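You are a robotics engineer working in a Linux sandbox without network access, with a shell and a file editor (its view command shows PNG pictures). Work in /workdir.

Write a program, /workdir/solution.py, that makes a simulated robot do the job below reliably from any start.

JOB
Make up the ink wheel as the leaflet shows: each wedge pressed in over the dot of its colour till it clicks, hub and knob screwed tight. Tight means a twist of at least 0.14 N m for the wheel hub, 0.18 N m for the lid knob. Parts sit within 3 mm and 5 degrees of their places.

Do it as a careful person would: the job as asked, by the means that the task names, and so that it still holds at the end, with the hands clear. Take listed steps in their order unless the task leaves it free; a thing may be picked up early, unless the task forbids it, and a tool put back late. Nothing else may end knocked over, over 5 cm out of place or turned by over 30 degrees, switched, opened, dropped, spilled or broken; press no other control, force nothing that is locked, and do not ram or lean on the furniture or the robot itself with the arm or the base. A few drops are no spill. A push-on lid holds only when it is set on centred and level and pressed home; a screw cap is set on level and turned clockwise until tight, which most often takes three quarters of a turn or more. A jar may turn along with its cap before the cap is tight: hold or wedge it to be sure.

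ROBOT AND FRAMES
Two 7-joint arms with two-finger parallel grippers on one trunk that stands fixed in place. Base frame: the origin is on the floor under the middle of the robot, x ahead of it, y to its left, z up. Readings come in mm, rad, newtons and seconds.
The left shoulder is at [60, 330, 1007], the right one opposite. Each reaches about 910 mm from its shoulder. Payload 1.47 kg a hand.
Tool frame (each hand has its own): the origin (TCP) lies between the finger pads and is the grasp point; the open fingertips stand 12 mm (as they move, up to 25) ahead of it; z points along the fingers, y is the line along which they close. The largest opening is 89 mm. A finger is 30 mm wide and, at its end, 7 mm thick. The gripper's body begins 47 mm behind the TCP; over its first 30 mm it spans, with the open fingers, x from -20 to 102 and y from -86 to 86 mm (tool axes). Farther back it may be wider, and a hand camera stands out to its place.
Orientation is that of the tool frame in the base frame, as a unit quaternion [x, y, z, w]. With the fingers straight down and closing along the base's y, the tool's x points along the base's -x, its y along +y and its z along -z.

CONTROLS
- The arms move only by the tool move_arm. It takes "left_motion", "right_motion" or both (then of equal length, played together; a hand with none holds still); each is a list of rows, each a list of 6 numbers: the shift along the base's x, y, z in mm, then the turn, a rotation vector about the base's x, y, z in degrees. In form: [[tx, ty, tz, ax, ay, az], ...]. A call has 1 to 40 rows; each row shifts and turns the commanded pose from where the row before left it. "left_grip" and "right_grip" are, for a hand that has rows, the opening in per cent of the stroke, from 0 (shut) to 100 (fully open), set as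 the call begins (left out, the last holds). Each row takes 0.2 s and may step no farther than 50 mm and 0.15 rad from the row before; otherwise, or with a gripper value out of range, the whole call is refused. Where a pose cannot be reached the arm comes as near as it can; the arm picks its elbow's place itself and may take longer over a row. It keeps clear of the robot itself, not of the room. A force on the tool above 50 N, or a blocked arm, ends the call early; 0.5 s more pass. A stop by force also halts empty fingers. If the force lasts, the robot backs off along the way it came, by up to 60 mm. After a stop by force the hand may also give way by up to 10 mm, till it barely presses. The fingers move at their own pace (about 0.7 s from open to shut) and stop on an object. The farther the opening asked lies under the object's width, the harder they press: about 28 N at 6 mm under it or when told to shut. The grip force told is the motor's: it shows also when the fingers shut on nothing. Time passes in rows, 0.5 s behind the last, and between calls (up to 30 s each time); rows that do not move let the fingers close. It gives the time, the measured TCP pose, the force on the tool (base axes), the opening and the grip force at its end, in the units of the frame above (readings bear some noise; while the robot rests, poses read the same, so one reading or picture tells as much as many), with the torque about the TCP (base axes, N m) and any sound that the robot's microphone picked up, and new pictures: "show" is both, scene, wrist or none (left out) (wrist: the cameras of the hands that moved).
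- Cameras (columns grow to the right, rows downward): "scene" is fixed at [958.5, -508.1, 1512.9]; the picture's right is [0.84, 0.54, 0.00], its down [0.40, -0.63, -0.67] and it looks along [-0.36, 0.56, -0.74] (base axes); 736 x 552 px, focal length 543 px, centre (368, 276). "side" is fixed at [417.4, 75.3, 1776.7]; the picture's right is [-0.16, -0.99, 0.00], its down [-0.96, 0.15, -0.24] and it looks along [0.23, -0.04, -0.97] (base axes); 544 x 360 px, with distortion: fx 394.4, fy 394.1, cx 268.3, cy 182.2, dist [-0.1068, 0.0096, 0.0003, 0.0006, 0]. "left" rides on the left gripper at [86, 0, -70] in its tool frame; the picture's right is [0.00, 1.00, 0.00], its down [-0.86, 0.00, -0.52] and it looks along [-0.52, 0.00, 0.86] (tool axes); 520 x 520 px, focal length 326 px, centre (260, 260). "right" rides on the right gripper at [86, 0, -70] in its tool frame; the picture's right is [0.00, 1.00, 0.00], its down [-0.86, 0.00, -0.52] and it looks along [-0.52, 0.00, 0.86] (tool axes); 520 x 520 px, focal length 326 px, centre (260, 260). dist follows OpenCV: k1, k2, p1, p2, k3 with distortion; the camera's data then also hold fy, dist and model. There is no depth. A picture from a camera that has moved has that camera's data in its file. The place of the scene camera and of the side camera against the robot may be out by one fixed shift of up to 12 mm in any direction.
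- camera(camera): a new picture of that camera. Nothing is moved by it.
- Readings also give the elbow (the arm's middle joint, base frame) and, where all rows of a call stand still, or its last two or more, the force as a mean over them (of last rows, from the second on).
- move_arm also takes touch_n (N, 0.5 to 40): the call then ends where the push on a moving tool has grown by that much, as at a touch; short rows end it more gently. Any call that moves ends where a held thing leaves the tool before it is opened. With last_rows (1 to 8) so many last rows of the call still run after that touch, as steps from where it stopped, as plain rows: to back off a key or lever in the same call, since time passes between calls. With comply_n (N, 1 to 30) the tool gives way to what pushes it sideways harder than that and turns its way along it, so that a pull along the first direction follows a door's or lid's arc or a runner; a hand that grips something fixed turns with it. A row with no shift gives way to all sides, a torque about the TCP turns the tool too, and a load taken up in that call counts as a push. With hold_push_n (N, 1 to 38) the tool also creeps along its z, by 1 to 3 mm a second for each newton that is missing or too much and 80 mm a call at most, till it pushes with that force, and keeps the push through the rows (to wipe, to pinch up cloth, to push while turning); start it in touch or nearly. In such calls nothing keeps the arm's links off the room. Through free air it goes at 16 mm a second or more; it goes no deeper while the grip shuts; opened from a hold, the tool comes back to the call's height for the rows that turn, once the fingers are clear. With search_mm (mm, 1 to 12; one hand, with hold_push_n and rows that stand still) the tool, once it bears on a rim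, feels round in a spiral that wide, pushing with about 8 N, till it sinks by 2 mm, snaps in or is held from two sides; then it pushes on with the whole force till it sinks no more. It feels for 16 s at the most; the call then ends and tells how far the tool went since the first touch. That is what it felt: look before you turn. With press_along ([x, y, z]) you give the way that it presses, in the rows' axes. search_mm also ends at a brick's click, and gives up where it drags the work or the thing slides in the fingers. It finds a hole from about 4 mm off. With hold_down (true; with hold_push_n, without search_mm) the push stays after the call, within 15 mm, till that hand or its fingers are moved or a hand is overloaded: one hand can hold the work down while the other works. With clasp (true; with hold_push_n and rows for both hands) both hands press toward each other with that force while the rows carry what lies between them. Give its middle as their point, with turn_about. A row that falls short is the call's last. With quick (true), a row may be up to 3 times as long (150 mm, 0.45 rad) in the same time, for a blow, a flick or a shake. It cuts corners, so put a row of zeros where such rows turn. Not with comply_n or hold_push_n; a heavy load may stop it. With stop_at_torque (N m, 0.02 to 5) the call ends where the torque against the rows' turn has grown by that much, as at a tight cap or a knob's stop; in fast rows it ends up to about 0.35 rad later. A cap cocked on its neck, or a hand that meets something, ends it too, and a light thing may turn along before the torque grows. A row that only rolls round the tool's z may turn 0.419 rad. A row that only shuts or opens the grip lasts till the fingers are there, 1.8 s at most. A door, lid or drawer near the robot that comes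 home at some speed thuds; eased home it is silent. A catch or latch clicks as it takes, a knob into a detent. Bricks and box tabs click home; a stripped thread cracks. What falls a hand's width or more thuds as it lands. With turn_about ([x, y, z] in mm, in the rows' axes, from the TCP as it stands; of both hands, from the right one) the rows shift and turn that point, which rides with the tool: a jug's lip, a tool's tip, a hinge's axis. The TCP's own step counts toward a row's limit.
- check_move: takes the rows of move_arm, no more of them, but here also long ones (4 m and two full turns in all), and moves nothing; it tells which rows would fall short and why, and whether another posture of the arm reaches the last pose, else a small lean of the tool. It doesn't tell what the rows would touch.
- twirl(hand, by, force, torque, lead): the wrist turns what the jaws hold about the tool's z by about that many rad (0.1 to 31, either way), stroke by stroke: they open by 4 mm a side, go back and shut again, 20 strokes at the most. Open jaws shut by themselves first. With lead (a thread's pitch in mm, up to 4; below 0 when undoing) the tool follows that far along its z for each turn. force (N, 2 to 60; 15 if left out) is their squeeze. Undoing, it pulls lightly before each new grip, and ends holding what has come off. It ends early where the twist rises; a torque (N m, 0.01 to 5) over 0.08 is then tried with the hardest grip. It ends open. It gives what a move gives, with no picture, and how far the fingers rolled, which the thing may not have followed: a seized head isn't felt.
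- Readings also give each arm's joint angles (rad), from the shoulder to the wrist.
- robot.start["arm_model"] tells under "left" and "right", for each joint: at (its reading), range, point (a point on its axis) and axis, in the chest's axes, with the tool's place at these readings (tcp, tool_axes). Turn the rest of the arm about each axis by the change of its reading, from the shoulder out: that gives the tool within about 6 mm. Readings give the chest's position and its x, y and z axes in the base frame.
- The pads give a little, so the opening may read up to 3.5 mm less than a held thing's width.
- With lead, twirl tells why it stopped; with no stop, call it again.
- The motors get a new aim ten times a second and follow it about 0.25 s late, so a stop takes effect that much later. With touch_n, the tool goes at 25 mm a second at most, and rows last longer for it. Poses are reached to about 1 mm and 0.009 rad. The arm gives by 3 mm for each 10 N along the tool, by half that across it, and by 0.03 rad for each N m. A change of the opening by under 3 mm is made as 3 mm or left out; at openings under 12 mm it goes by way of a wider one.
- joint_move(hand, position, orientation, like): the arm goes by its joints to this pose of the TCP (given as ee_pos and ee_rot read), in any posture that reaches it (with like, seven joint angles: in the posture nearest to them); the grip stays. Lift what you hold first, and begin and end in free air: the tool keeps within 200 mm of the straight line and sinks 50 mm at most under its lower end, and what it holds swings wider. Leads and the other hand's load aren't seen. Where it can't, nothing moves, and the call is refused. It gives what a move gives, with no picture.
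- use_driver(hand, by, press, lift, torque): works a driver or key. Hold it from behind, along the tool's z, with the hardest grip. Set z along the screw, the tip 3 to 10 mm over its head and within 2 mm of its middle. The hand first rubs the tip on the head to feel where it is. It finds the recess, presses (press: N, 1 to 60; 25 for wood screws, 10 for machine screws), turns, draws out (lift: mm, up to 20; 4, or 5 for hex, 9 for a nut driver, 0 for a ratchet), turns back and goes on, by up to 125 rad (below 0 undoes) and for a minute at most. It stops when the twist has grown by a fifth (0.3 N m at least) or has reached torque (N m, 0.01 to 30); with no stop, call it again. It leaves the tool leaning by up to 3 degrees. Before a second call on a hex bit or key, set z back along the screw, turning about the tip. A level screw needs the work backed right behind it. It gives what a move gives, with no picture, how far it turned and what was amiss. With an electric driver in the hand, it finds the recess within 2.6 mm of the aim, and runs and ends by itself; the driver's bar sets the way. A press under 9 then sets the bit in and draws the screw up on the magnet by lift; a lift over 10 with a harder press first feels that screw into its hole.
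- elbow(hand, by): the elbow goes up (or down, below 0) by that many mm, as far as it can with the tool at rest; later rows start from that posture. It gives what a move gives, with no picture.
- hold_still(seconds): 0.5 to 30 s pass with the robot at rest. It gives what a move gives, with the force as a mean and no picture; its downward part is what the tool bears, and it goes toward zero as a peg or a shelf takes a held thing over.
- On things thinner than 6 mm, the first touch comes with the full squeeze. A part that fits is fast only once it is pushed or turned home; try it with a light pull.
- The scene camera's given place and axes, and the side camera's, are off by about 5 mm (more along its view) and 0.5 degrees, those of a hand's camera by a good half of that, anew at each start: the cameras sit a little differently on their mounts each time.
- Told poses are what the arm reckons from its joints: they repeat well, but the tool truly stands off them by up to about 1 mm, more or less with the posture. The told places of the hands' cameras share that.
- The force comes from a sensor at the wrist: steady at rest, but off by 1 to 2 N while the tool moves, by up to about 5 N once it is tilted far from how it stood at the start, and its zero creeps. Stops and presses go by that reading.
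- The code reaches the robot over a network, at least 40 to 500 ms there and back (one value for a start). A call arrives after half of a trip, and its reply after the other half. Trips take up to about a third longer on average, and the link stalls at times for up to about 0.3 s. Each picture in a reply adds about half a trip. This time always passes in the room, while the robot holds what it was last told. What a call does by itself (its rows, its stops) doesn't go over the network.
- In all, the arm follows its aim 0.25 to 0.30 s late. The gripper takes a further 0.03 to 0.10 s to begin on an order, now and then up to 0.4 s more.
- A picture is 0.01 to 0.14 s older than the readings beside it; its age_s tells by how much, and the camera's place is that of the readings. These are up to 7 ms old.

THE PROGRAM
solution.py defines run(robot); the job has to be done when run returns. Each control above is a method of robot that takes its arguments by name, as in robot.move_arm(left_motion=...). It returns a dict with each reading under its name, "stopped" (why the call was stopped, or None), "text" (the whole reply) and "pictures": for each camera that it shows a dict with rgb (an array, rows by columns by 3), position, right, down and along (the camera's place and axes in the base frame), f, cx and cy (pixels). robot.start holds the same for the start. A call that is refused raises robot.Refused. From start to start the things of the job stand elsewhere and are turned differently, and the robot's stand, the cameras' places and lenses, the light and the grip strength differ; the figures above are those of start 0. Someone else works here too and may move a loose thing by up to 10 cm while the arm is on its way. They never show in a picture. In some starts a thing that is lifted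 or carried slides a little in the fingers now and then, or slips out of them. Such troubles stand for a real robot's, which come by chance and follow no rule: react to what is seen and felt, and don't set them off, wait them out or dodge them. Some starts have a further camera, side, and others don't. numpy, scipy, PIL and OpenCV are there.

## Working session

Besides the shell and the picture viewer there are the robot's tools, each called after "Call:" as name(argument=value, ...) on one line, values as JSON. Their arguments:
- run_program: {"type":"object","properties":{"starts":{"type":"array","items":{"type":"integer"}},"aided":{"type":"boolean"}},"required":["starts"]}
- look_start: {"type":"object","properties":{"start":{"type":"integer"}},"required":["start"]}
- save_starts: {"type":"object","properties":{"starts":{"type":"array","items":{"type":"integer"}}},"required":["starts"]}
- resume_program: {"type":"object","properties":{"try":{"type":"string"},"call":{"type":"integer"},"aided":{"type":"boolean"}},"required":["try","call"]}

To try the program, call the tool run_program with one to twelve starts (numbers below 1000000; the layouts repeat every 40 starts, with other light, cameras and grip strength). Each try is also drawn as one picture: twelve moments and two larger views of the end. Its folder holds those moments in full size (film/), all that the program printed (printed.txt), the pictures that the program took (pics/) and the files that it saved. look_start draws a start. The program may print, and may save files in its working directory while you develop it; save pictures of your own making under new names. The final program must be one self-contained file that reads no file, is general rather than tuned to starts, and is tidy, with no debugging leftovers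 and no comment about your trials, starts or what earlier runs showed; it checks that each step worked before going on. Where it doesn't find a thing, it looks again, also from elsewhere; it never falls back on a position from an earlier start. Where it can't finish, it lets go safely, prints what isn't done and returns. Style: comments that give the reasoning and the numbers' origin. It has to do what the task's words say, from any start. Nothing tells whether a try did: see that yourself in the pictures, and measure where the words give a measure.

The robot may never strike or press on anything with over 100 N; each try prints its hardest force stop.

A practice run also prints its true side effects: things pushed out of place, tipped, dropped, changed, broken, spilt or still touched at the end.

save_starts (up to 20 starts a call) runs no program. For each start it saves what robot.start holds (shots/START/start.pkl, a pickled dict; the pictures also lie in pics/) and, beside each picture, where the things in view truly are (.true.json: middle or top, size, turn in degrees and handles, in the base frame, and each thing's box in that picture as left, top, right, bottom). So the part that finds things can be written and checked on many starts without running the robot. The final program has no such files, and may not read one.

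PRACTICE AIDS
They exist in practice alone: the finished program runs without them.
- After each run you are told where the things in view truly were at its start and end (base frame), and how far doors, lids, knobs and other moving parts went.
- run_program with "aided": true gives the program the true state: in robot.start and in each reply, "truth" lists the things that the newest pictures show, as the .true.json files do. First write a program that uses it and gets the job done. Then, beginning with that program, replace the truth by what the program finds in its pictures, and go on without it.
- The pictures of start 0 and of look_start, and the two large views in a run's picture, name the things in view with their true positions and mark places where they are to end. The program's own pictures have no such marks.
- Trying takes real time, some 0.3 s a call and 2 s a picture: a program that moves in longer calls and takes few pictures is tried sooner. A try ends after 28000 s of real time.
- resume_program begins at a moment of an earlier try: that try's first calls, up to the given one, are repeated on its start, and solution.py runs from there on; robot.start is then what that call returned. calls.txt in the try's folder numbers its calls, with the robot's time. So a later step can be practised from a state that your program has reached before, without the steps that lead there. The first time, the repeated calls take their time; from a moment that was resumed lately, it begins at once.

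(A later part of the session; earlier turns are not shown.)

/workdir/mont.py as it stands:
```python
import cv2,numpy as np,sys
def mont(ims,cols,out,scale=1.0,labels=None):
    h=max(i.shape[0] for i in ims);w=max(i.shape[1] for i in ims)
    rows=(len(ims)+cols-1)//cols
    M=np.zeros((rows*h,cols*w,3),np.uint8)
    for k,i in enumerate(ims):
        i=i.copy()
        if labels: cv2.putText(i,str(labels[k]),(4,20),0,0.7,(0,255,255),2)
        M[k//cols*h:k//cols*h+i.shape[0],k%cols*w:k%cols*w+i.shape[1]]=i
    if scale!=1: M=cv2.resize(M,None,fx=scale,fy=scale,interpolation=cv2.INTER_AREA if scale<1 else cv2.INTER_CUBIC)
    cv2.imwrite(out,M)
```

```bash
cd /workdir && sed -n 1,360p src/f_job.py
```

```text
WHEEL_R = 72.0
SEATED_TOP = TABLE + POCKET_Z + WEDGE_TOP
LEAD_IN = frame([5, 0, 0])
MISSED = 3.7  # an unpressed wedge feels 1 to 2 mm proud, one on a divider 5 or more


class Job:
    def __init__(self, robot):
        self.left, self.right = Hand(robot, "left"), Hand(robot, "right")
        self.parts = all_parts()
        self.holder = None   # its pose, with x toward the red dot
        self.fitted = []     # the parts that are on it
        self.tries = 0       # how often the present step has gone wrong
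        self.misgrips = []   # poses of the tool at which a pinch has failed in the present step

    def hand_for(self, part):
        return self.right if part.round else self.left

    def loose_parts(self):
        return [part for part in self.parts.values() if part.pose is not None and part not in self.fitted]

    def filled(self):
        return [part.index for part in self.fitted if not part.round]

    # Getting about

    def wheel_top(self):
        return TABLE + max([WEDGE_TOP + 8] + [part.seat + part.top for part in self.fitted if part.round])

    def cruise(self):
        """A height of the TCP at which the fingertips pass 15 mm over the hub's pin, on the tray or the wheel."""
        return max(TRAY + self.parts["hub"].top, self.wheel_top()) + tip_length(0) + 15

    def skyline(self, a, b, radius, but=None):
        """The height of the tallest thing within radius of the way from a to b."""
        way = np.linspace(a, b, 40)
        things = [(part.place, part.radius, part.span(part.pose)[1]) for part in self.loose_parts() if part is not but]
        # A holder that is lost may stand anywhere.
        things.append((a if self.holder is None else self.holder[:3, 3], WHEEL_R, self.wheel_top()))
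        return max([TRAY + WEDGE_TOP + 3] + [top for place, size, top in things
                                             if min(apart(place, point) for point in way) < radius + size + 15])

    def park(self, hand):
        place = [400, 400 * hand.sign, 1000]
        if apart(hand.aim, place) > 5:
            hand.move(above(hand.aim, max(hand.aim[2], self.cruise() + 20)))
            hand.move(place, 180, (0, 0, 0))

    def travel(self, hand, place, yaw, lean=(0, 0, 0), gap=None):
        """Take the empty hand to a place, over all that stands on the table."""
        self.park(self.left if hand is self.right else self.right)
        joints = hand.read("joint angles")
        if place[2] < 950 and (joints[1] < 0.05 or abs(joints[2]) > 0.7):
            # Rows that take the upper arm through the upright swing the elbow aside, in the end
            # so far that the shoulder is at its stop. So that stretch is made by the joints.
            self.park(hand)
            hand.jump(hand.aim, 180)
            hand.jump(above(hand.shoulder + 560 * heading(hand.azimuth(place)), 930), 180)
        if hand.aim[2] < self.cruise():
            hand.move(above(hand.aim, self.cruise()), pace=20)
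        hand.move(above(place, max(place[2], self.cruise())), yaw, lean, gap)
        if hand.touch(place[2], 5, 4):
            raise Setback("the hand came down on something")

    def survey(self, hand, x, y):
        """A wide view from 300 mm up; it shows from about 100 mm before (x, y) to 200 mm beyond."""
        self.travel(hand, [x, y, 1000], 180, (0, -15, 0), OPEN)
        return hand.look()

    def close_view(self, hand, place, z, roll, past=45, aside=0):
        """A view from nearly straight above a place: the camera stands 86 mm behind the TCP."""
        yaw = hand.yaw_at(place, roll)
        station = above(place, max(z, self.cruise())) + past * heading(yaw) + aside * heading(yaw + 90)
        # Out of reach the hand first stays behind by up to 40 mm, and then leans.
        station -= np.clip(SPARE + 4 - hand.slack(station), 0, 40) * heading(hand.azimuth(station))
        self.travel(hand, station, yaw, hand.lean_for(station), OPEN)
        return hand.look()

    def stations(self, hand):
        return [(x, y * hand.sign) for x, y in ((600, 270), (490, 330), (600, 30), (490, 60), (580, 480), (690, 180), (560, -150))]

    # The holder

    def wheel(self):
        """The holder with all that has been put on it."""
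        return sum((part.shape.at(frame([0, 0, part.seat])) for part in self.fitted if part.round),
                   holder_shape(self.filled()))

    def inks_seen(self, view, pose):
        """How many pockets would show their own colour, by dot or wedge, with the holder at this pose."""
        count = 0
        for index, ink in enumerate(INKS.values()):
            mark = carry(pose @ pocket(index), ring(4, WEDGE_TOP * (index in self.filled()), (4, 0), 8).points)
            count += view.shows(mark).all() and np.linalg.norm(tone(view.colour(mark))[:2] - ink[:2]) < 0.5
        return count

    def match_holder(self, view, around, radius, yaws, others=Shape()):
        """The holder's pose in a view, or None. Its nine sectors are told apart by their colours."""
        shape = self.wheel()
        pose = spot(view, shape, above(around, TABLE), radius, [frame(yaw=yaw) for yaw in yaws])[0]
        pose = max((pose @ frame(yaw=40 * step) for step in range(9)), key=lambda pose: self.inks_seen(view, pose))
        pose, _ = fit([view], shape, pose, {0: 2.5, 1: 2.5, 2: 8}, others)
        pose, agreement = fit([view], shape, pose, {0: 1, 1: 1, 5: 3, 2: 1}, others)
        inks = self.inks_seen(view, pose)
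        note("holder", pose, agreement, inks)
        # A bare holder agrees by 0.8, a full one through the clear lid by 0.35, a wrong place by 0.2.
        # The lid washes out the colours, but from the hub on they no longer matter.
        confirmed = self.holder is not None and apart(pose[:3, 3], around) < 4 and agreement > 0.22
        found = agreement > 0.3 and (inks >= 3 or self.parts["hub"] in self.fitted)
        return pose if confirmed or found else None

    def seek_holder(self):
        for x, y in [(620, 0), (500, 0), (620, 150), (620, -180), (700, -30)]:
            view = self.survey(self.right, x, y)
            pose = self.match_holder(view, [x + 40, y], 190, np.arange(0, 360 if self.fitted else 40, 4))
            if pose is not None:
                self.holder = frame(above(pose[:3, 3], TABLE), bearing(pose[:, 0]))
                return
        raise Setback("the holder is not to be seen")

    def track_holder(self, view, others=Shape()):
        """Renew the holder's pose from a close view; every push shifts it a little."""
        yaw = bearing(self.holder[:, 0])
        pose = self.match_holder(view, self.holder[:3, 3], 25, yaw + np.arange(-20, 21, 4), others)
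        if pose is None:
            self.holder = None
            raise Setback("the holder is not where it was")
        self.holder = frame(above(pose[:3, 3], TABLE), bearing(pose[:, 0]))
        return pose

    def view_holder(self, hand):
        view = self.close_view(hand, self.holder[:3, 3], 860, 180, 30)
        self.track_holder(view)
        return view

    def calibrate(self, hand):
        """Find how a camera sits on its hand, from four views of the holder."""
        views, poses = [], []
        for roll, aside in ((60, 0), (180, 45), (180, -45), (300, 0)):
            views.append(self.close_view(hand, self.holder[:3, 3], 870, roll, 30, aside))
            poses.append(self.track_holder(views[-1]))
        mount = mount_error(views, self.wheel(), poses)
        places = []
        for view in views:
            view.remount(mount)
            places.append(self.track_holder(view)[:3, 3])
        note("mount", hand.side, mount, np.ptp(places, axis=0))
        if np.ptp(places, axis=0)[:2].max() > 1.5:
            raise Setback("the views of the holder disagree")
        hand.mount = mount

    def room(self, hand, around, but=None):
        """A grid of places on the table, and how far each is from any edge or known thing."""
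        around, edges = np.asarray(around, float), []
        for aside in (-40, 40):
            view = self.survey(hand, min(around[0] - 60, 660), around[1] + aside)
            light, grid, seen = view.plan(around - 260, around + 260, TABLE + 3, 2.0)
            tones = cv2.GaussianBlur(tone(light), (0, 0), 1)
            step = np.linalg.norm(cv2.morphologyEx(tones, cv2.MORPH_GRADIENT, np.ones((4, 4))), axis=-1)
            # Rims and parts make a step of 0.9 or more, shadows one of 0.3.
            edges.append((step > 0.6) | ~seen)
        # A sheen on the table moves with the camera, so only what both views show counts.
        blocked = edges[0] & edges[1]
        blocked[np.linalg.norm((grid - self.holder[:3, 3])[..., :2], axis=-1) < WHEEL_R + 10] = but is not None
        for part in self.loose_parts():
            if part is not but:
                blocked |= np.linalg.norm((grid - part.place)[..., :2], axis=-1) < part.radius
        return grid, 2.0 * cv2.distanceTransform(np.pad(~blocked, 1).astype(np.uint8), cv2.DIST_L2, 5)[1:-1, 1:-1]

    def want_of_reach(self, place):
        """By how much the hands fall short of a holder here, when the next pockets face the left arm."""
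        near_pockets = above(place, 790) - 30 * heading(self.left.azimuth(place))
        left = 2 * SPARE - self.left.slack(near_pockets) if len(self.filled()) < len(LEAFLET) else 0
        return max(0, left, 2 * SPARE - self.right.slack(above(place, 785)))

    def handy_place(self):
        """The nearest place that the holder can slide to in a straight line and both hands reach."""
        start = self.holder[:3, 3]
        grid, clear = self.room(self.right, start)

        def clearance(place):
            return clear[tuple(np.rint((place - grid[0, 0])[:2] / 2).astype(int))]

        need = min(WHEEL_R + 4, clearance(start) - 2)
        places = [start + step * heading(angle) for step in range(0, 170, 5) for angle in range(0, 360, 10)]
        places.sort(key=lambda place: 10 * self.want_of_reach(place + [3, 0, 0]) + apart(place, start))
        return next(place for place in places if all(clearance(point) >= need for point in np.linspace(start, place, 20)))

    def shift_holder(self, place, turn):
        """Slide the holder by its stud or the hub's pin, and turn it; it is lifted by 1 mm so that it doesn't rub."""
        hand, hub = self.right, self.parts["hub"]
        self.view_holder(hand)
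        start = self.holder[:3, 3]
        lean = hand.lean_for(above(start, 785))
        along = attitude(0, lean).apply([0, 0, 1])
        # The tips' low corner goes 7 mm down the stud, which is 3 mm over the plateau round it.
        top = hub.seat + hub.top if hub in self.fitted else STUD_TOP
        grasp = start + [0, 0, top - 7 + 15 * np.hypot(*along[:2])] - tip_length(6) * along
        yaw = hand.yaw_at(start, 180 + turn / 2)
        self.travel(hand, grasp + [0, 0, 25], yaw, lean, 13)
        if hand.touch(grasp[2], 4, 1.5):
            raise Setback("the fingers did not get down beside the stud")
        hand.grip(0)
        hand.move(hand.aim + [0, 0, 1])
        hand.move(hand.aim + place - start, yaw + turn, pace=10)
        hand.move(hand.aim - [0, 0, 1])
        hand.grip(13)
        hand.move(hand.aim + [0, 0, 30], pace=10)
        self.holder = frame(place, bearing(self.holder[:, 0]) + turn)
        self.view_holder(hand)

    def ready_holder(self, part):
        """See to it that the holder is known and stands where this part can be put on it."""
        if self.holder is None:
            self.seek_holder()
        elif self.tries:
            self.view_holder(self.hand_for(part))
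        if not self.right.mount.any():
            self.calibrate(self.right)
        if part in self.fitted:
            return
        for _ in range(3):
            if self.want_of_reach(self.holder[:3, 3]) < SPARE:
                break
            self.shift_holder(self.handy_place(), 0)
        if part.round:
            return
        if not self.left.mount.any():
            self.calibrate(self.left)
        if self.left.slack(above((self.seat(part) @ LEAD_IN)[:3, 3], 790)) < SPARE:
            # The leaflet's steps fill three pockets in a row: turn the middle one to the left arm.
            place, middle = self.holder[:3, 3], part.index // 3 * 3 + 1
            self.shift_holder(place, wrap(self.left.azimuth(place) + 180 - bearing((self.holder @ pocket(middle))[:, 0])))

    def seat(self, part):
        return self.holder @ pocket(part.index)

    # Loose parts

    def take_stock(self):
        for hand in (self.left, self.right):
            x, y = self.stations(hand)[0]
            view = self.survey(hand, x, y)
            for part in self.parts.values():
                if self.hand_for(part) is hand:
                    sightings = part.sightings(view, [x + 30, y, TRAY], 250, 2)
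                    if sightings and sightings[0][0] > 0.42:
                        part.pose = sightings[0][1]
        note("stock", [part.name for part in self.parts.values() if part.pose is None])

    def leads(self, part):
        """Places to look for a part, each with a radius: where it was last seen, then what wide views suggest."""
        hand = self.hand_for(part)
        stations, faint = self.stations(hand), []
        if part.pose is not None:
            yield part.place, 65
            stations.insert(0, (np.clip(part.place[0] - 50, 450, 680), part.place[1]))
        for x, y in stations:
            for score, pose in part.sightings(self.survey(hand, x, y), [x + 30, y, TRAY], 230, 3)[:3]:
                place = pose[:3, 3]
                note("lead", part.name, score, pose)
                if hand.slack(place + [0, 0, 35], hand.outward(place, 30)) < 0:
                    continue
                # Upright a part scores 0.45 or more, tumbled as little as 0.03.
                if score > 0.35:
                    yield place, 30
                elif score > 0.02:
                    faint.append((score, place))
        faint.sort(key=lambda lead: -lead[0])
        for k, (_, place) in enumerate(faint):
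            if all(apart(place, other) > 25 for _, other in faint[:k]):
                yield place, 30

    def lies_flat(self, pose):
        """Whether a part stands on the table or a tray; fits are good to 2 degrees and 1.7 mm."""
        return (tilt_of(pose) < 3.5 and min(abs(pose[2, 3] - z) for z in (TABLE, TRAY)) < 2.4
                and apart(pose[:3, 3], self.holder[:3, 3]) > WHEEL_R)

    def inspect(self, part, place, radius, thorough):
        """The pose of a part near a place, from views on opposite sides; None if it isn't there."""
        hand, z = self.hand_for(part), TRAY + part.top + 70
        rolls = sorted((90, 270), key=lambda roll: abs(roll - hand.roll(hand.aim, hand.yaw)))
        views = [self.close_view(hand, place, z, rolls[0])]
        sightings = [pose for _, pose in part.sightings(views[0], place, radius, 2) if part.fill(views[0], pose) > 0.3]
        if not sightings:
            return None
        place = sightings[0][:3, 3]
        views.append(self.close_view(hand, place, z, rolls[1]))
        others = self.wheel().at(self.holder) if apart(place, self.holder[:3, 3]) < 2 * WHEEL_R else Shape()
        pose, agreement = fit(views, part.shape, sightings[0], part.spans(2.5, 4), others)
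        score = agreement * min(part.cover(view, pose) for view in views)
        note("inspect", part.name, pose, tilt_of(pose), agreement, score)
        if thorough or score < 0.35 or not self.lies_flat(pose):
            # Three views from 35 degrees aside show its sides, and so how it is tilted and which way is up.
            slanted = [self.close_view(hand, place, z, 180 + (rolls[1] - 180) * share, -15) for share in (1.3, 0, -1.3)]
            views = views[::-1] + slanted
            score, pose = part.puzzle_out(views, place, others)
            note("puzzle", part.name, pose, tilt_of(pose), part.span(pose)[0], score, true_near(hand, part, pose))
            if score < 0.3:
                return None
        if self.lies_flat(pose):
            ground = min((TABLE, TRAY), key=lambda z: abs(z - pose[2, 3]))
            level = frame(above(carry(pose, part.middle), ground), bearing(pose[:, 0]))
            pose, _ = fit(views, part.shape, level, {0: 1, 1: 1} if part.round else {0: 1, 1: 1, 5: 2})
        return pose

    def find(self, part, thorough):
        """Renew a part's pose. The search runs twice, since the part may be moved while it goes on."""
        for _ in range(2):
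            for place, radius in self.leads(part):
                pose = self.inspect(part, place, radius, thorough)
                if pose is not None:
                    part.pose = pose
                    return
        raise Stuck(f"the {part.name} is not to be seen")

    def sheathed(self, part, load, width):
        """How far the hand has to draw back for its fingertips to be 5 mm clear of a part."""
        return tip_length(width) - carry(load, part.hull)[:, 2].min() + 5

    def pinch(self, part, grip):
        hand, tool, load = self.hand_for(part), part.pose @ grip.tool, np.linalg.inv(grip.tool)
        yaw, lean = yaw_and_lean(tool)
        rise = self.sheathed(part, load, grip.width)
        self.misgrips.append(tool)
        self.travel(hand, carry(tool, [0, 0, -rise - 8]), yaw, lean, grip.width + 12)
        if hand.home_in(tool[:3, 3], rise, yaw, lean, 4):
            raise Setback("the fingers landed on something")
        hand.grip(grip.width - 10)
        note("pinch", part.name, hand.gap, np.linalg.inv(tool) @ hand.pose)
        if not -4 < hand.gap - grip.width < 2.5:
            raise Setback("the fingers did not close on it")
        self.misgrips.pop()
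        # Closing centres the part between the fingers and squares it to them; the hand's other errors stay.
        load[[0, 2], 3] = (np.linalg.inv(hand.pose) @ part.pose)[[0, 2], 3]
        hand.held, hand.load, hand.width = part, load, grip.width

    def carry_to(self, part, pose):
        """Carry the held part low, so that a fall would be short, to above a pose for it."""
        hand = self.hand_for(part)
        tool = pose @ np.linalg.inv(hand.load)
        yaw, lean = yaw_and_lean(tool)
        hang = max(tool[2, 3] - part.span(pose)[0], hand.place[2] - part.span(hand.pose @ hand.load)[0])
        # As the hand swings the part dips by up to 0.15 mm a degree, and a leaning hand needs more room.
        swing = max(np.linalg.norm(lean), np.linalg.norm(hand.lean))
        z = self.skyline(hand.aim, tool[:3, 3], part.radius + 2 * swing, part) + 6 + hang + 0.15 * swing
        if hand.aim[2] < z:
            hand.move(above(hand.aim, z), pace=10)
        hand.move(above(tool[:3, 3], z), yaw, lean, pace=25)

    def let_go(self, part):
        hand = self.hand_for(part)
        part.pose = hand.pose @ hand.load
        hand.release(hand.width + 7)
        hand.move(hand.aim - (self.sheathed(part, hand.load, hand.width) + 4) * hand.pose[:3, 2], pace=6)

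    def put_down(self, part):
        """Set the held part on its home, as upright as the grip allows, with the hand leaning away from its shoulder."""
        hand = self.hand_for(part)
        stance = frame(turn=part.righting(Grip(np.linalg.inv(hand.load), hand.width))) @ frame(-part.middle)
```

```bash
cd /workdir && sed -n 361,700p src/f_job.py
```

```text
        poses = [frame(above(part.home, TRAY - part.span(stance)[0]), yaw) @ stance for yaw in range(0, 360, 10)]

        def ease(pose):
            tool = pose @ np.linalg.inv(hand.load)
            yaw, lean = yaw_and_lean(tool)
            roll = hand.roll(tool[:3, 3], yaw)
            return hand.slack(tool[:3, 3], lean) - 1000 * (abs(roll - 180) > 140) - 0.01 * abs(abs(roll - 180) - 90)

        pose = max(poses, key=ease)
        note("put down", part.name, pose, tilt_of(pose), yaw_and_lean(pose @ np.linalg.inv(hand.load)))
        self.carry_to(part, pose)
        hand.touch((pose @ np.linalg.inv(hand.load))[2, 3] - 10, 3, 1.5)
        note("landed", hand.place - (pose @ np.linalg.inv(hand.load))[:3, 3])
        self.let_go(part)

    def free_place(self, part):
        """A clear, flat place well within reach, near the part and among the things on the table."""
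        hand = self.hand_for(part)
        around = part.place - max(0, 70 - hand.slack(above(part.place, 790))) * heading(hand.azimuth(part.place))
        grid, clear = self.room(hand, around, part)
        places, clear = grid[::3, ::3].reshape(-1, 3), clear[::3, ::3].ravel()
        front = min(thing.place[0] for thing in self.parts.values() if thing.pose is not None)
        cost = (np.linalg.norm(places - around, axis=1) + 30 * np.clip(part.radius + 18 - clear, 0, None)
                + 30 * np.clip(front - places[:, 0], 0, None)
                + 30 * np.clip([3 * SPARE - hand.slack(above(place, 790)) for place in places], 0, None))
        return places[cost.argmin()]

    def ease_of(self, hand, tool):
        """Above 0 where the arm reaches a pose of the tool, with its wrist 25 degrees from its ends."""
        yaw, lean = yaw_and_lean(tool)
        return min(hand.slack(tool[:3, 3], lean) - SPARE, 155 - abs(hand.roll(tool[:3, 3], yaw) - 180))

    def failures(self, tool):
        """How many pinches have failed with the fingers at much the same places."""
        return sum(apart(tool[:3, 3], other[:3, 3]) < 5 and abs(tool[:3, 1] @ other[:3, 1]) > 0.95 for other in self.misgrips)

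    def rearrange(self, part):
        """Move a part that lies tilted, hemmed in or far off to a free place, by the best grip that has room."""
        hand = self.hand_for(part)
        part.home = self.free_place(part)
        things = sum((other.shape.at(other.pose) for other in self.loose_parts() if other is not part), self.wheel().at(self.holder))

        def cost(grip):
            """In degrees of the hand's lean. Under 762 the fingers may meet a tray's rim."""
            tool, tilt = part.pose @ grip.tool, np.degrees(part.righting(grip).magnitude())
            lowest = carry(tool, hand_points(grip.width + 12))[:, 2].min()
            return (180 - tilt_of(tool) + grip.flaw - 10 * min(0, self.ease_of(hand, tool)) + 60 * self.failures(tool)
                    + 0.3 * tilt + 3 * max(0, tilt - 42) + 3 * max(0, 762 - lowest))

        for grip in sorted(part.grips(part.pose), key=cost):
            tool = part.pose @ grip.tool
            points = carry(tool @ frame([0, 0, 1]), np.r_[hand_points(grip.width), hand_points(grip.width + 14)])
            if points[:, 2].min() > part.span(part.pose)[0] and not things.hides(points, carry(tool, [0, 0, -5000])).any():
                note("rearrange", part.name, part.home, grip.width, grip.flaw, yaw_and_lean(tool), self.ease_of(hand, tool), cost(grip))
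                self.pinch(part, grip)
                return self.put_down(part)
        raise Setback("there is no room for the fingers")

    def take(self, part):
        """Pick up a part that has been found, so that it can go to its seat."""
        hand = self.hand_for(part)
        for _ in range(5):
            if part.round:
                # Each try comes from another side, in case a neighbour is in the way.
                yaw = hand.yaw_at(part.place, 90 + 45 * (self.tries % 4))
                part.pose = part.pose @ frame(yaw=yaw - 90 - bearing(part.pose[:, 0]))
                grips = [part.working_grip(90)]
            else:
                grips = [part.working_grip(side) for side in (90, -90)]
                grips.sort(key=lambda grip: -min(self.ease_of(hand, pose @ grip.tool) for pose in (part.pose, self.seat(part) @ LEAD_IN)))
            tool = part.pose @ grips[0].tool
            if self.lies_flat(part.pose) and self.ease_of(hand, tool) >= 0 and not self.failures(tool):
                part.home = part.place
                return self.pinch(part, grips[0])
            tumbled = tilt_of(part.pose) > 45
            self.rearrange(part)
            self.find(part, tumbled)
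        raise Setback("it would not lie flat")

    def check_hold(self, view, part):
        """A part that has slid in the fingers has to be gripped anew."""
        expected = view.tool @ self.hand_for(part).load
        pose, agreement = fit([view], part.shape, expected, {1: 6})
        slid = (np.linalg.inv(expected) @ pose)[1, 3]
        note("in hand", part.name, slid, agreement, self.hand_for(part).gap, true_load(self.hand_for(part), part, expected))
        # A wedge that has sunk in the fingers still goes in, and that is its shortest way down.
        if abs(slid) > (2.2 if part.round else 5):
            raise Setback("it has slid in the fingers")

    def hover(self, part, seat):
        """Bring the held part over its seat on the holder; gives the tool's pose for that seat."""
        hand = self.hand_for(part)
        for _ in range(3):
            before = self.holder[:3, 3]
            self.carry_to(part, seat())
            view = hand.look()
            self.check_hold(view, part)
            self.track_holder(view, part.shape.at(view.tool @ hand.load))
            if apart(before, self.holder[:3, 3]) < 8:
                break
        tool = seat() @ np.linalg.inv(hand.load)
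        if self.ease_of(hand, tool) < -SPARE / 2:
            raise Setback("its place is out of reach")
        return tool

    # The wedges

    def set_wedge(self, part):
        self.find(part, self.tries > 0)
        off = np.linalg.inv(self.seat(part)) @ part.pose
        at_pocket = np.hypot(*off[:2, 3]) < 9 and abs(bearing(off[:, 0])) < 15 and tilt_of(off) < 20
        # One that rests on the edge of its pocket is coaxed twice before it is taken out again.
        if not at_pocket or self.proud(part) > MISSED:
            if at_pocket and self.tries % 3:
                self.coax(part)
            else:
                self.take(part)
                self.slide_in(part)
        self.press_wedge(part)
        self.fitted.append(part)

    def slide_in(self, part):
        """Lay the held wedge on the rim, 5 mm out from its seat, and push it in with the outer finger.

        The pocket has 0.45 mm of play, but out there the dividers leave 2 mm more and guide it in.
        """
        hand = self.left
        tool = self.hover(part, lambda: self.seat(part) @ LEAD_IN)
        # The inner finger is wider than the wedge's narrow end, so it has to stay over the neighbours.
        place = above(tool[:3, 3], SEATED_TOP + tip_length(part.width) + 2)
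        early = hand.home_in(place, 7, yaw_and_lean(tool)[0], force=2)
        if early:
            note("touched", hand.place - place)
            hand.move(hand.aim + [0, 0, 1.5])
        note("released at", hand.place - place)
        part.pose = self.seat(part)
        hand.release(part.width + 10)
        if early and hand.touch(place[2], 2):
            hand.move(hand.aim + [0, 0, 1.5])
        # It is 5 mm up to the wedge, 3 by which its top tips away, and 4.5 off the rim. Then 3.5 mm
        # more for the arm's errors, rising so that the finger passes over a wedge that has dropped in.
        outward = self.seat(part)[:3, 0]
        hand.move(hand.aim - 12.5 * outward, pace=2)
        note("pushed", (hand.place - place) @ self.seat(part)[:3, :3])
        hand.move(hand.aim - 3.5 * outward + [0, 0, 2], pace=2)
        note("pushed", (hand.place - place) @ self.seat(part)[:3, :3])
        hand.move(hand.aim + 6 * outward + [0, 0, 2], pace=3)
        hand.move(hand.aim + [0, 0, 12], pace=6)

    def feel(self, hand, place, yaw):
        """How far above a place the shut fingertips meet something; they stay in touch."""
        tool = place + [0, 0, tip_length(0)]
        if apart(hand.aim, tool) > 45:
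            self.travel(hand, tool + [0, 0, 15], yaw, gap=0)
        hand.move(above(hand.aim, tool[2] + 15), pace=6)
        hand.move(tool + [0, 0, 15], yaw, gap=0)
        hand.touch(tool[2] - 4, 2)
        note("felt", place, hand.place[2] - tool[2])
        return hand.place[2] - tool[2]

    def across(self, hand, place, direction):
        """The yaw that lays the fingers' broad side across a direction."""
        return min((direction + side for side in (90, -90)), key=lambda yaw: abs(hand.roll(place, yaw) - 180))

    def proud(self, part):
        """How far a wedge stands over the height of one that is pressed home."""
        hand, top = self.left, carry(self.seat(part), [4, 0, WEDGE_TOP])
        return self.feel(hand, top, hand.yaw if apart(hand.aim, top) < 45 else hand.yaw_at(top, 180))

    def coax(self, part):
        """Feel which side of a wedge rests high, and push that side toward the pocket's middle."""
        hand, corners = self.left, carry(self.seat(part), np.c_[trapezium(), np.full(4, WEDGE_TOP)])
        sides = []
        for a, b in zip(corners, np.roll(corners, -1, 0)):
            edge, outward = (a + b) / 2, bearing(b - a) - 90
            yaw = self.across(hand, edge, outward)
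            sides.append((self.feel(hand, edge + 2 * heading(outward), yaw), outward, yaw, edge))
        # The fingers are broad enough to reach a high end from both flanks, so opposite sides are compared.
        _, outward, yaw, edge = sides[int(np.argmax([sides[k][0] - sides[k - 2][0] for k in range(4)]))]
        note("coax", outward - bearing(self.seat(part)[:, 0]))
        # The shut fingers are 14 mm thick. They pass just over a wedge that has dropped in,
        # and go 5 mm past the edge, since the high side's top leans inward by that much.
        self.feel(hand, edge + [0, 0, 6.5] + 16 * heading(outward), yaw)
        hand.move(hand.aim - 14 * heading(outward), pace=2)

    def press_wedge(self, part):
        hand = self.left
        before = self.proud(part)
        if not -2.5 < before < MISSED:
            raise Setback("it did not drop into its pocket")
        clicked = hand.press(22) or hand.press(12)
        note("press", clicked, hand.read("contact_force"))
        # To the touch it sinks by 1.1 mm as it clicks.
        clicked = clicked or before - self.proud(part) > 0.7
        hand.move(hand.aim + [0, 0, 18], pace=4)
        if not clicked:
            raise Setback("it did not click")

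    # Hub, lid and knob

    def put_on(self, part):
        """Lower a part over the wheel's pin. If it lands on the pin's top, it is tried a little aside."""
        hand = self.right
        self.find(part, self.tries > 0)
        self.take(part)

        def on_top():
            return frame(self.holder[:3, 3] + [0, 0, part.perch], hand.yaw_at(self.holder[:3, 3], 30) - 90)

        tool = self.hover(part, on_top)
        yaw, place = yaw_and_lean(tool)[0], tool[:3, 3]
        for radius, angle in [(0, 0)] + [(0.9, 60 * k) for k in range(6)] + [(1.8, 36 * k) for k in range(10)]:
            hand.home_in(place + radius * heading(angle) + [0, 0, 3], 6, yaw)
            hand.touch(place[2] - part.perch + part.seat - 3, 3)
            foot = part.perch + hand.place[2] - place[2]
            note("lowered", part.name, radius, angle, hand.place - place, foot)
            # Hub and knob stop on their threads, 4 mm over their seats.
            if abs(foot - part.seat - 4 * bool(part.torque)) < 2.5:
                self.let_go(part)
                self.fitted.append(part)
                return
        raise Setback("it did not go over the pin")

    def regrip(self, part, roll):
        """Open, turn the wrist back and grip anew; gives the torque sensor's zero."""
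        hand = self.right
        axis = above(hand.place, TABLE + part.seat + part.screw_tip + tip_length(part.width))
        hand.grip(part.width + 9)
        hand.resync()
        hand.move(axis + [0, 0, 12])
        if hand.home_in(axis, 5, hand.yaw_at(axis, roll)):
            raise Setback("the fingers landed on something")
        zero = hand.read("torque")[2]
        hand.grip(0)
        note("regrip", hand.place - axis, hand.gap, hand.read("contact_force"), zero)
        if abs(hand.gap - part.width) > 3:
            raise Setback("the fingers did not close on it")
        # The arm gives outward under each push and takes the wheel along: draw it back.
        hand.move(above(self.holder[:3, 3], axis[2]))
        return zero

    def screw_on(self, part):
        """Run the part down in long strokes, then tighten it slowly."""
        hand = self.right
        self.view_holder(hand)
        over = above(self.holder[:3, 3], self.cruise())
        self.travel(hand, over, hand.yaw_at(over, 30), gap=part.width + 9)
        pushes, snug, twist = [11, 10, 13, 9, 12, 15, 11, 10], False, 0
        for _ in range(16):
            zero = self.regrip(part, 120 if snug else 30)
            if snug:
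                twist = max(twist, hand.tighten(pushes[0], part.torque + 0.06, zero))
                snug = twist > 0.1
                pushes = pushes[snug:]
            else:
                snug = hand.spin()
            if twist >= part.torque + 0.06 or not pushes:
                break
        hand.grip(part.width + 9)
        hand.resync()
        hand.move(hand.aim + [0, 0, 30], pace=6)
        if twist < part.torque + 0.02:
            raise Setback("it did not get tight")
        height = self.feel(hand, self.holder[:3, 3] + [0, 0, part.seat + part.top], hand.yaw)
        hand.move(hand.aim + [0, 0, 15], pace=6)
        if abs(height) > 2.2:
            raise Setback("it is not down on its seat")

    # The whole job

    def recover(self):
        """After a setback: put down what is still held, and get the fingers open and clear."""
        for hand in (self.left, self.right):
            part = hand.held
            if part is not None:
                part.pose = frame(above(carry(hand.pose @ hand.load, part.middle), TRAY))
                hand.release(hand.width - 10)
                if hand.gap > hand.width - 6:
                    hand.held = part
                    self.put_down(part)
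            if hand.gap < OPEN - 6:
                hand.grip(hand.gap + 6)
            if hand.aim[2] < self.cruise():
                hand.move(above(hand.aim, self.cruise()), pace=10)

    def steps(self):
        hub, lid, knob = (self.parts[name] for name in ("hub", "lid", "knob"))
        return ([("press in", self.set_wedge, self.parts[name]) for name in LEAFLET]
                + [("put on", self.put_on, hub), ("tighten", self.screw_on, hub), ("put on", self.put_on, lid),
                   ("put on", self.put_on, knob), ("tighten", self.screw_on, knob)])

    def perform(self, step, part):
        self.misgrips = []
        for self.tries in range(9):
            try:
                self.recover()
                if not self.loose_parts() and not self.fitted:
                    self.take_stock()
                self.ready_holder(part)
                return step(part)
            except Setback as setback:
                print(f"{part.name}: {setback}")
        raise Stuck(f"no luck with the {part.name}")

    def withdraw(self):
        for _ in range(3):
            try:
                self.recover()
                for hand in (self.left, self.right):
                    self.park(hand)
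                return
            except Setback as setback:
                print(f"withdrawing: {setback}")


def run(robot):
    job = Job(robot)
    steps = job.steps()
    try:
        while steps:
            job.perform(*steps[0][1:])
            steps.pop(0)
        print("The ink wheel is made up.")
    except (Stuck, robot.Refused) as reason:
        print(f"Stopped: {reason}. Not done: " + ", ".join(f"{verb} the {part.name}" for verb, _, part in steps))
    note(job)
    job.withdraw()
```

```bash
cd /workdir && cat exp/dbg.py exp/e10.py dev.py cases.py a18.py
```

```text
import pickle as _pk
np.set_printoptions(suppress=True,precision=2,linewidth=200)
_LOG=[]; _F=open('notes.txt','w')
def said(r): return [l[:60] for l in r['text'].split('\n') if not l.startswith(('left_','right_','chest','clock','left j','right j')) and 'as much as was asked' not in l]
def _fmt(a):
    if isinstance(a,np.ndarray) and a.shape==(4,4): return str(np.r_[a[:3,3],bearing(a[:,0])])
    if isinstance(a,(float,np.floating)): return '%.2f'%a
    return str(a)
def note(*a):
    if isinstance(a[0],Hand):
        h=a[0]; _LOG.append((h.reply['clock'],h.side,h.reply['pictures'][h.side],h.pose,h.gap,h.reply.get('truth'),h.mount.copy()))
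        with open('log.pkl','ab') as f: _pk.dump(_LOG.pop(),f)
        note.n+=1; note.t=h.reply['clock']; return
    if isinstance(a[0],Job): return after(a[0])
    if isinstance(a[0],str): _F.write('%d t%.0f '%(note.n-1,note.t)+' '.join(map(_fmt,a))+'\n'); _F.flush()
note.n=0; note.t=0
_print=print
def print(*a): _print(*a); note('PRINT',*a)
def after(job): pass
_ANG=[90,50,10,-30,-70,-110,-150,170,130]
def true_load(hand,part,expected):
    T=[t for t in hand.reply.get('truth') or [] if t['name']==('ink wedge' if not part.round else {'wheel hub':'wheel hub','lid':'wheel lid','lid knob':'lid knob'}[part.name])]
    if not T: return ''
    t=min(T,key=lambda t:np.linalg.norm(t['centre']-expected[:3,3]-[0,0,10])); c=np.array(t['centre'],float)
    if not part.round:
        P=carry(frame(yaw=_ANG[part.index]),np.c_[trapezium(),np.zeros(4)]); c=c-carry(frame(yaw=t['yaw']),(P.max(0)+P.min(0))/2)
    c[2]-=t['size'][2]/2
    return 'true %s tilt %s'%(carry(np.linalg.inv(expected),c),t['tilt'])
_TN={'wheel hub':'wheel hub','lid':'wheel lid','lid knob':'lid knob'}
def true_near(hand,part,pose):
    T=[t for t in hand.reply.get('truth') or [] if t['name']==_TN.get(part.name,'ink wedge')]
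    if not T: return ''
    c=carry(pose,part.middle); t=min(T,key=lambda t:np.linalg.norm(t['centre']-c))
    return 'TRUE tilt %s off %.0f'%(t['tilt'],np.linalg.norm(t['centre']-c))
_hover=Job.hover; _done=set(); _rng=None
def _drop(job,part,seat):
    global _rng
    hand=job.hand_for(part)
    if _rng is None: _rng=np.random.default_rng(int(hand.robot.start['left_ee_pos'][0]*10)+SEED)
    rng=_rng
    if part.name in _done or part.name not in DROP: return _hover(job,part,seat)
    _done.add(part.name)
    H=job.holder[:3,3]; start=hand.aim.copy()
    spot_=start+rng.uniform(0.1,1.0)*(H-start)+rng.uniform(-25,25,3)
    swing=rng.choice(SWINGS) if part.name!='lid' else 0
    if swing:
        hand.move(above(hand.aim,900),pace=15)
        yaw=hand.yaw_at(spot_,180); lean=hand.outward(spot_,swing); ax=attitude(yaw,lean).apply([0,0,1])
        place=above(spot_,job.skyline(spot_,spot_,part.radius+40,part)+(22 if not part.round else 12))-35*ax
        if hand.slack(place,lean)<5: place=place-40*heading(hand.azimuth(place))
        hand.move(above(place,900),yaw,lean); hand.move(place)
        hand.held=None; hand.grip(70)
    else:
        z=job.skyline(start,H,part.radius,part)+6+hand.aim[2]-part.pose[2,3]
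        hand.move(above(start,z),pace=10); hand.move(above(spot_,z),pace=25)
        hand.held=None; hand.move(hand.aim+0.15*above(H-start,0),gap=part.width+14,pace=25)
    hand.held=part
    raise Setback('DROPPED swing %d'%swing)
Job.hover=_drop
SEED=0; SWINGS=[0,50,60,70]
DROP=['yellow wedge','red wedge','teal wedge','green wedge','brown wedge','purple wedge','wheel hub','lid','lid knob']
import glob,pickle,time,sys
for p in sorted(glob.glob('/workdir/src/*.py')): exec(compile(open(p).read(),p,'exec'))
from mont import mont
def log(s): return pickle.load(open(f'/workdir/runs/010_start{s}/log.pkl','rb'))
LS=[3,8,11,13,17,24,26,27,29,32]
def srgb(light): return (light.clip(0,1)**(1/2.2)*255).astype(np.uint8)[...,::-1].copy()
def draw(view,items,half=None,k=3,gain=1.0):
    im=cv2.resize(srgb(view.light*gain),None,fx=k,fy=k,interpolation=cv2.INTER_CUBIC)
    for shape,pose in items:
        e=Edges(view,shape,pose,1.5); off,w=e.peaks()
        for uv,o,ww in zip(e.pixels,off,w):
            cv2.circle(im,tuple(np.rint(((uv+.5)*k-.5)*16).astype(int)),16,(0,255,0) if ww>0.3 and abs(o)<.8 else (0,0,255),-1,cv2.LINE_AA,4)
    if half:
        c=((view.project(carry(items[0][1],[0,0,10]))+.5)*k).astype(int); h=half*k
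        im=cv2.copyMakeBorder(im,h,h,h,h,0); c=np.clip(c,0,520*k); im=im[c[1]:c[1]+2*h,c[0]:c[0]+2*h]
    return im
ANG=[90,50,10,-30,-70,-110,-150,170,130]
def wedge_truth(t,k):
    # pose of a wedge from its bounding box in its own frame
    a=ANG[k]; P=carry(frame(yaw=a),np.c_[trapezium(),np.zeros(4)]); mid=(P.max(0)+P.min(0))/2
    c=np.array(t['centre'],float)-carry(frame(yaw=t['yaw']),mid); c[2]=t['foot_top_z'][0]
    return frame(c,t['yaw']+a)
def wedge_ids(T):
    # colour index from the size of the box is ambiguous; use list order when complete
    W=[t for t in T if t['name']=='ink wedge']; return W
def note(*a): pass
def runlog(r):
    L=[]
    with open(f'/workdir/runs/{r}/log.pkl','rb') as f:
        while True:
            try: L.append(pickle.load(f))
            except EOFError: return L
def view_of(l): return View(l[2],l[3],l[4],l[6])
exec(open('dev.py').read())
np.set_printoptions(suppress=True,precision=1,linewidth=200)
def cases(runs=('024_start1','024_start6','024_start12','024_start24')):
    out=[]
    for r in runs:
        L=runlog(r); N=open(f'runs/{r}/notes.txt').read().split('\n')
        hp=[l for l in N if ' holder ' in l][-1]; hp=np.array(hp[hp.index('[')+1:hp.index(']')].split(),float)
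        for l in N:
            if 'CASE' in l:
                j=int(l.split()[0]); name=l.split()[3]; t=eval(l[l.index('{'):])
                out.append(dict(run=r,j=j,name=name,t=t,views=[view_of(L[k]) for k in (j-2,j-1,j)],wide=view_of(L[j-3]),holder=frame(above(hp,750),hp[3])))
    return out
exec(open('cases.py').read())
import time
C=cases(); P=all_parts(); ims=[]
for i,c in enumerate(C):
    if i==15: continue
    if len(sys.argv)>1 and str(i) not in sys.argv[1:]: continue
    name={0:'teal',19:'teal',29:'teal',24:'blue',31:'orange',21:'green'}.get(i,c['name']); part=P[name]; V=c['views']
    ctr=np.array(c['t']['centre']); t0=time.time()
    W=part.sightings(c['wide'],ctr+[20,20,0],150,3); w=[(round(s,2),round(apart(p[:3,3],ctr))) for s,p in W]
    S=part.sightings(V[0],ctr+[15,-15,0],45,2)
    if not S: print(i,name,'no sighting'); continue
    s0,p0=S[0]
    others=holder_shape().at(c['holder']) if apart(ctr,c['holder'][:3,3])<144 else Shape()
    s,p=part.puzzle_out(V[2:]+V[:2] if 0 else V,carry(p0,part.middle),others)
    print(i,name,c['t']['tilt'],'wide',w,'close %.2f off %.0f cover %.2f'%(s0,apart(p0[:3,3],ctr),part.fill(V[0],p0)),'=> tilt %.0f score %.2f low %.1f'%(tilt_of(p),s,part.span(p)[0]),'%.1fs'%(time.time()-t0))
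    im=np.hstack([draw(v,[(part.shape,p)],75,1,2.0) for v in V[1:]])
    cv2.putText(im,f"{i} {c['name']} {c['t']['tilt']}",(3,12),0,.45,(255,255,255)); ims.append(im)
while len(ims)%5: ims.append(0*ims[0])
cv2.imwrite('v/cases.png',np.vstack([np.hstack(ims[i:i+5]) for i in range(0,len(ims),5)]))
```

```bash
cd /workdir && ls runs/025_start17 runs/025_start1; grep -nE "puzzle|rearrange|put down|landed|press|PRINT|inspect" runs/025_start17/notes.txt | cut -c1-220
```

```text
runs/025_start1:
calls.txt
film
film.png
log.pkl
notes.txt
pics
printed.txt
solution.py

runs/025_start17:
calls.txt
film
film.png
log.pkl
notes.txt
pics
printed.txt
solution.py
33:18 t188 inspect yellow wedge [658.32 218.94 753.92 -96.01] 0.51 0.55 0.54
36:18 t188 PRINT yellow wedge: DROPPED swing 0
38:21 t229 inspect yellow wedge [662.54  92.83 750.06 -83.72] 1.24 0.77 0.77
39:24 t242 puzzle yellow wedge [662.62  92.89 749.84 -83.73] 1.05 749.41 0.57 TRUE tilt 0 off 4
48:25 t281 press True [-0.8, 0.7, 2.3]
49:27 t323 inspect orange wedge [758.36 325.04 754.83  -3.57] 1.12 0.67 0.67
60:28 t351 press True [-1.2, 0.8, 2.8]
61:30 t399 inspect red wedge [676.54 362.05 755.09  -8.42] 1.44 0.72 0.72
64:30 t399 PRINT red wedge: DROPPED swing 70
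66:33 t444 inspect red wedge [693.61 133.91 749.6  -11.84] 1.58 0.64 0.64
69:36 t470 puzzle red wedge [693.55 133.88 749.75 -11.8 ] 1.14 749.42 0.52 TRUE tilt 0 off 2
78:37 t507 press True [-0.8, 0.6, 1.5]
85:41 t609 inspect blue wedge [629.97 279.41 754.14  66.72] 0.31 0.64 0.64
95:42 t632 press True [-2.2, 1.8, 21.4]
97:44 t679 inspect teal wedge [751.19 201.3  755.16  -3.42] 2.23 0.59 0.59
100:44 t679 PRINT teal wedge: DROPPED swing 50
103:49 t742 inspect teal wedge [ 719.84   99.75  751.1  -102.21] 0.33 0.62 0.00
104:52 t756 puzzle teal wedge [ 719.88   99.84  750.49 -102.14] 0.40 750.31 0.45 TRUE tilt 180 off 7
113:53 t800 press False [-0.4, 0.5, 1.6]
115:53 t800 PRINT teal wedge: it did not click
117:56 t857 inspect teal wedge [657.58  -7.13 756.16 148.43] 1.57 0.67 0.00
118:59 t874 puzzle teal wedge [657.43  -6.97 755.64 148.42] 0.66 755.38 0.40 TRUE tilt 180 off 7
121:59 t874 press False [-0.6, 0.7, 1.6]
123:59 t874 PRINT teal wedge: it did not click
126:64 t961 inspect teal wedge [657.51  -7.66 756.43 148.54] 0.42 0.70 0.00
127:67 t974 puzzle teal wedge [657.36  -7.6  755.64 148.44] 1.06 755.27 0.37 TRUE tilt 180 off 7
130:67 t974 press False [-0.6, 0.6, 1.7]
132:67 t974 PRINT teal wedge: it did not click
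134:70 t1049 inspect teal wedge [658.28  -7.53 755.57 148.59] 1.86 0.64 0.00
135:73 t1062 puzzle teal wedge [658.2   -7.39 755.24 148.41] 1.16 754.95 0.41 TRUE tilt 180 off 8
138:73 t1062 press False [-1.4, 0.8, 2.5]
140:73 t1062 PRINT teal wedge: it did not click
142:76 t1138 inspect teal wedge [658.37  -6.88 755.48 148.37] 0.45 0.60 0.00
143:79 t1151 puzzle teal wedge [658.46  -6.9  755.33 148.43] 0.38 755.19 0.38 TRUE tilt 180 off 7
146:79 t1151 press False [-0.3, 0.7, 1.7]
148:79 t1151 PRINT teal wedge: it did not click
150:82 t1222 inspect teal wedge [658.73  -7.92 756.33 148.66] 2.19 0.64 0.00
151:85 t1235 puzzle teal wedge [658.73  -7.87 755.57 148.78] 2.03 754.59 0.35 TRUE tilt 180 off 7
154:85 t1235 press False [0.1, 0.6, 0.9]
156:85 t1235 PRINT teal wedge: it did not click
158:88 t1309 inspect teal wedge [658.45  -8.33 756.04 148.51] 0.48 0.67 0.00
160:91 t1324 puzzle teal wedge [658.38  -8.31 755.6  148.44] 0.71 755.36 0.39 TRUE tilt 180 off 7
163:91 t1324 press False [-0.2, 1.1, 1.5]
165:91 t1324 PRINT teal wedge: it did not click
167:94 t1399 inspect teal wedge [658.82  -8.83 755.84 148.61] 0.61 0.68 0.00
168:97 t1412 puzzle teal wedge [658.88  -8.96 755.49 148.57] 0.75 755.25 0.38 TRUE tilt 180 off 7
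171:97 t1412 press False [-0.4, 1.4, 1.8]
173:97 t1412 PRINT teal wedge: it did not click
174:97 t1412 PRINT Stopped: no luck with the teal wedge. Not done: press in the teal wedge, press in the green wedge, press in the brown wedge, press in the pink wedge, press in the purple wedge, put on the wheel hub, ti
```

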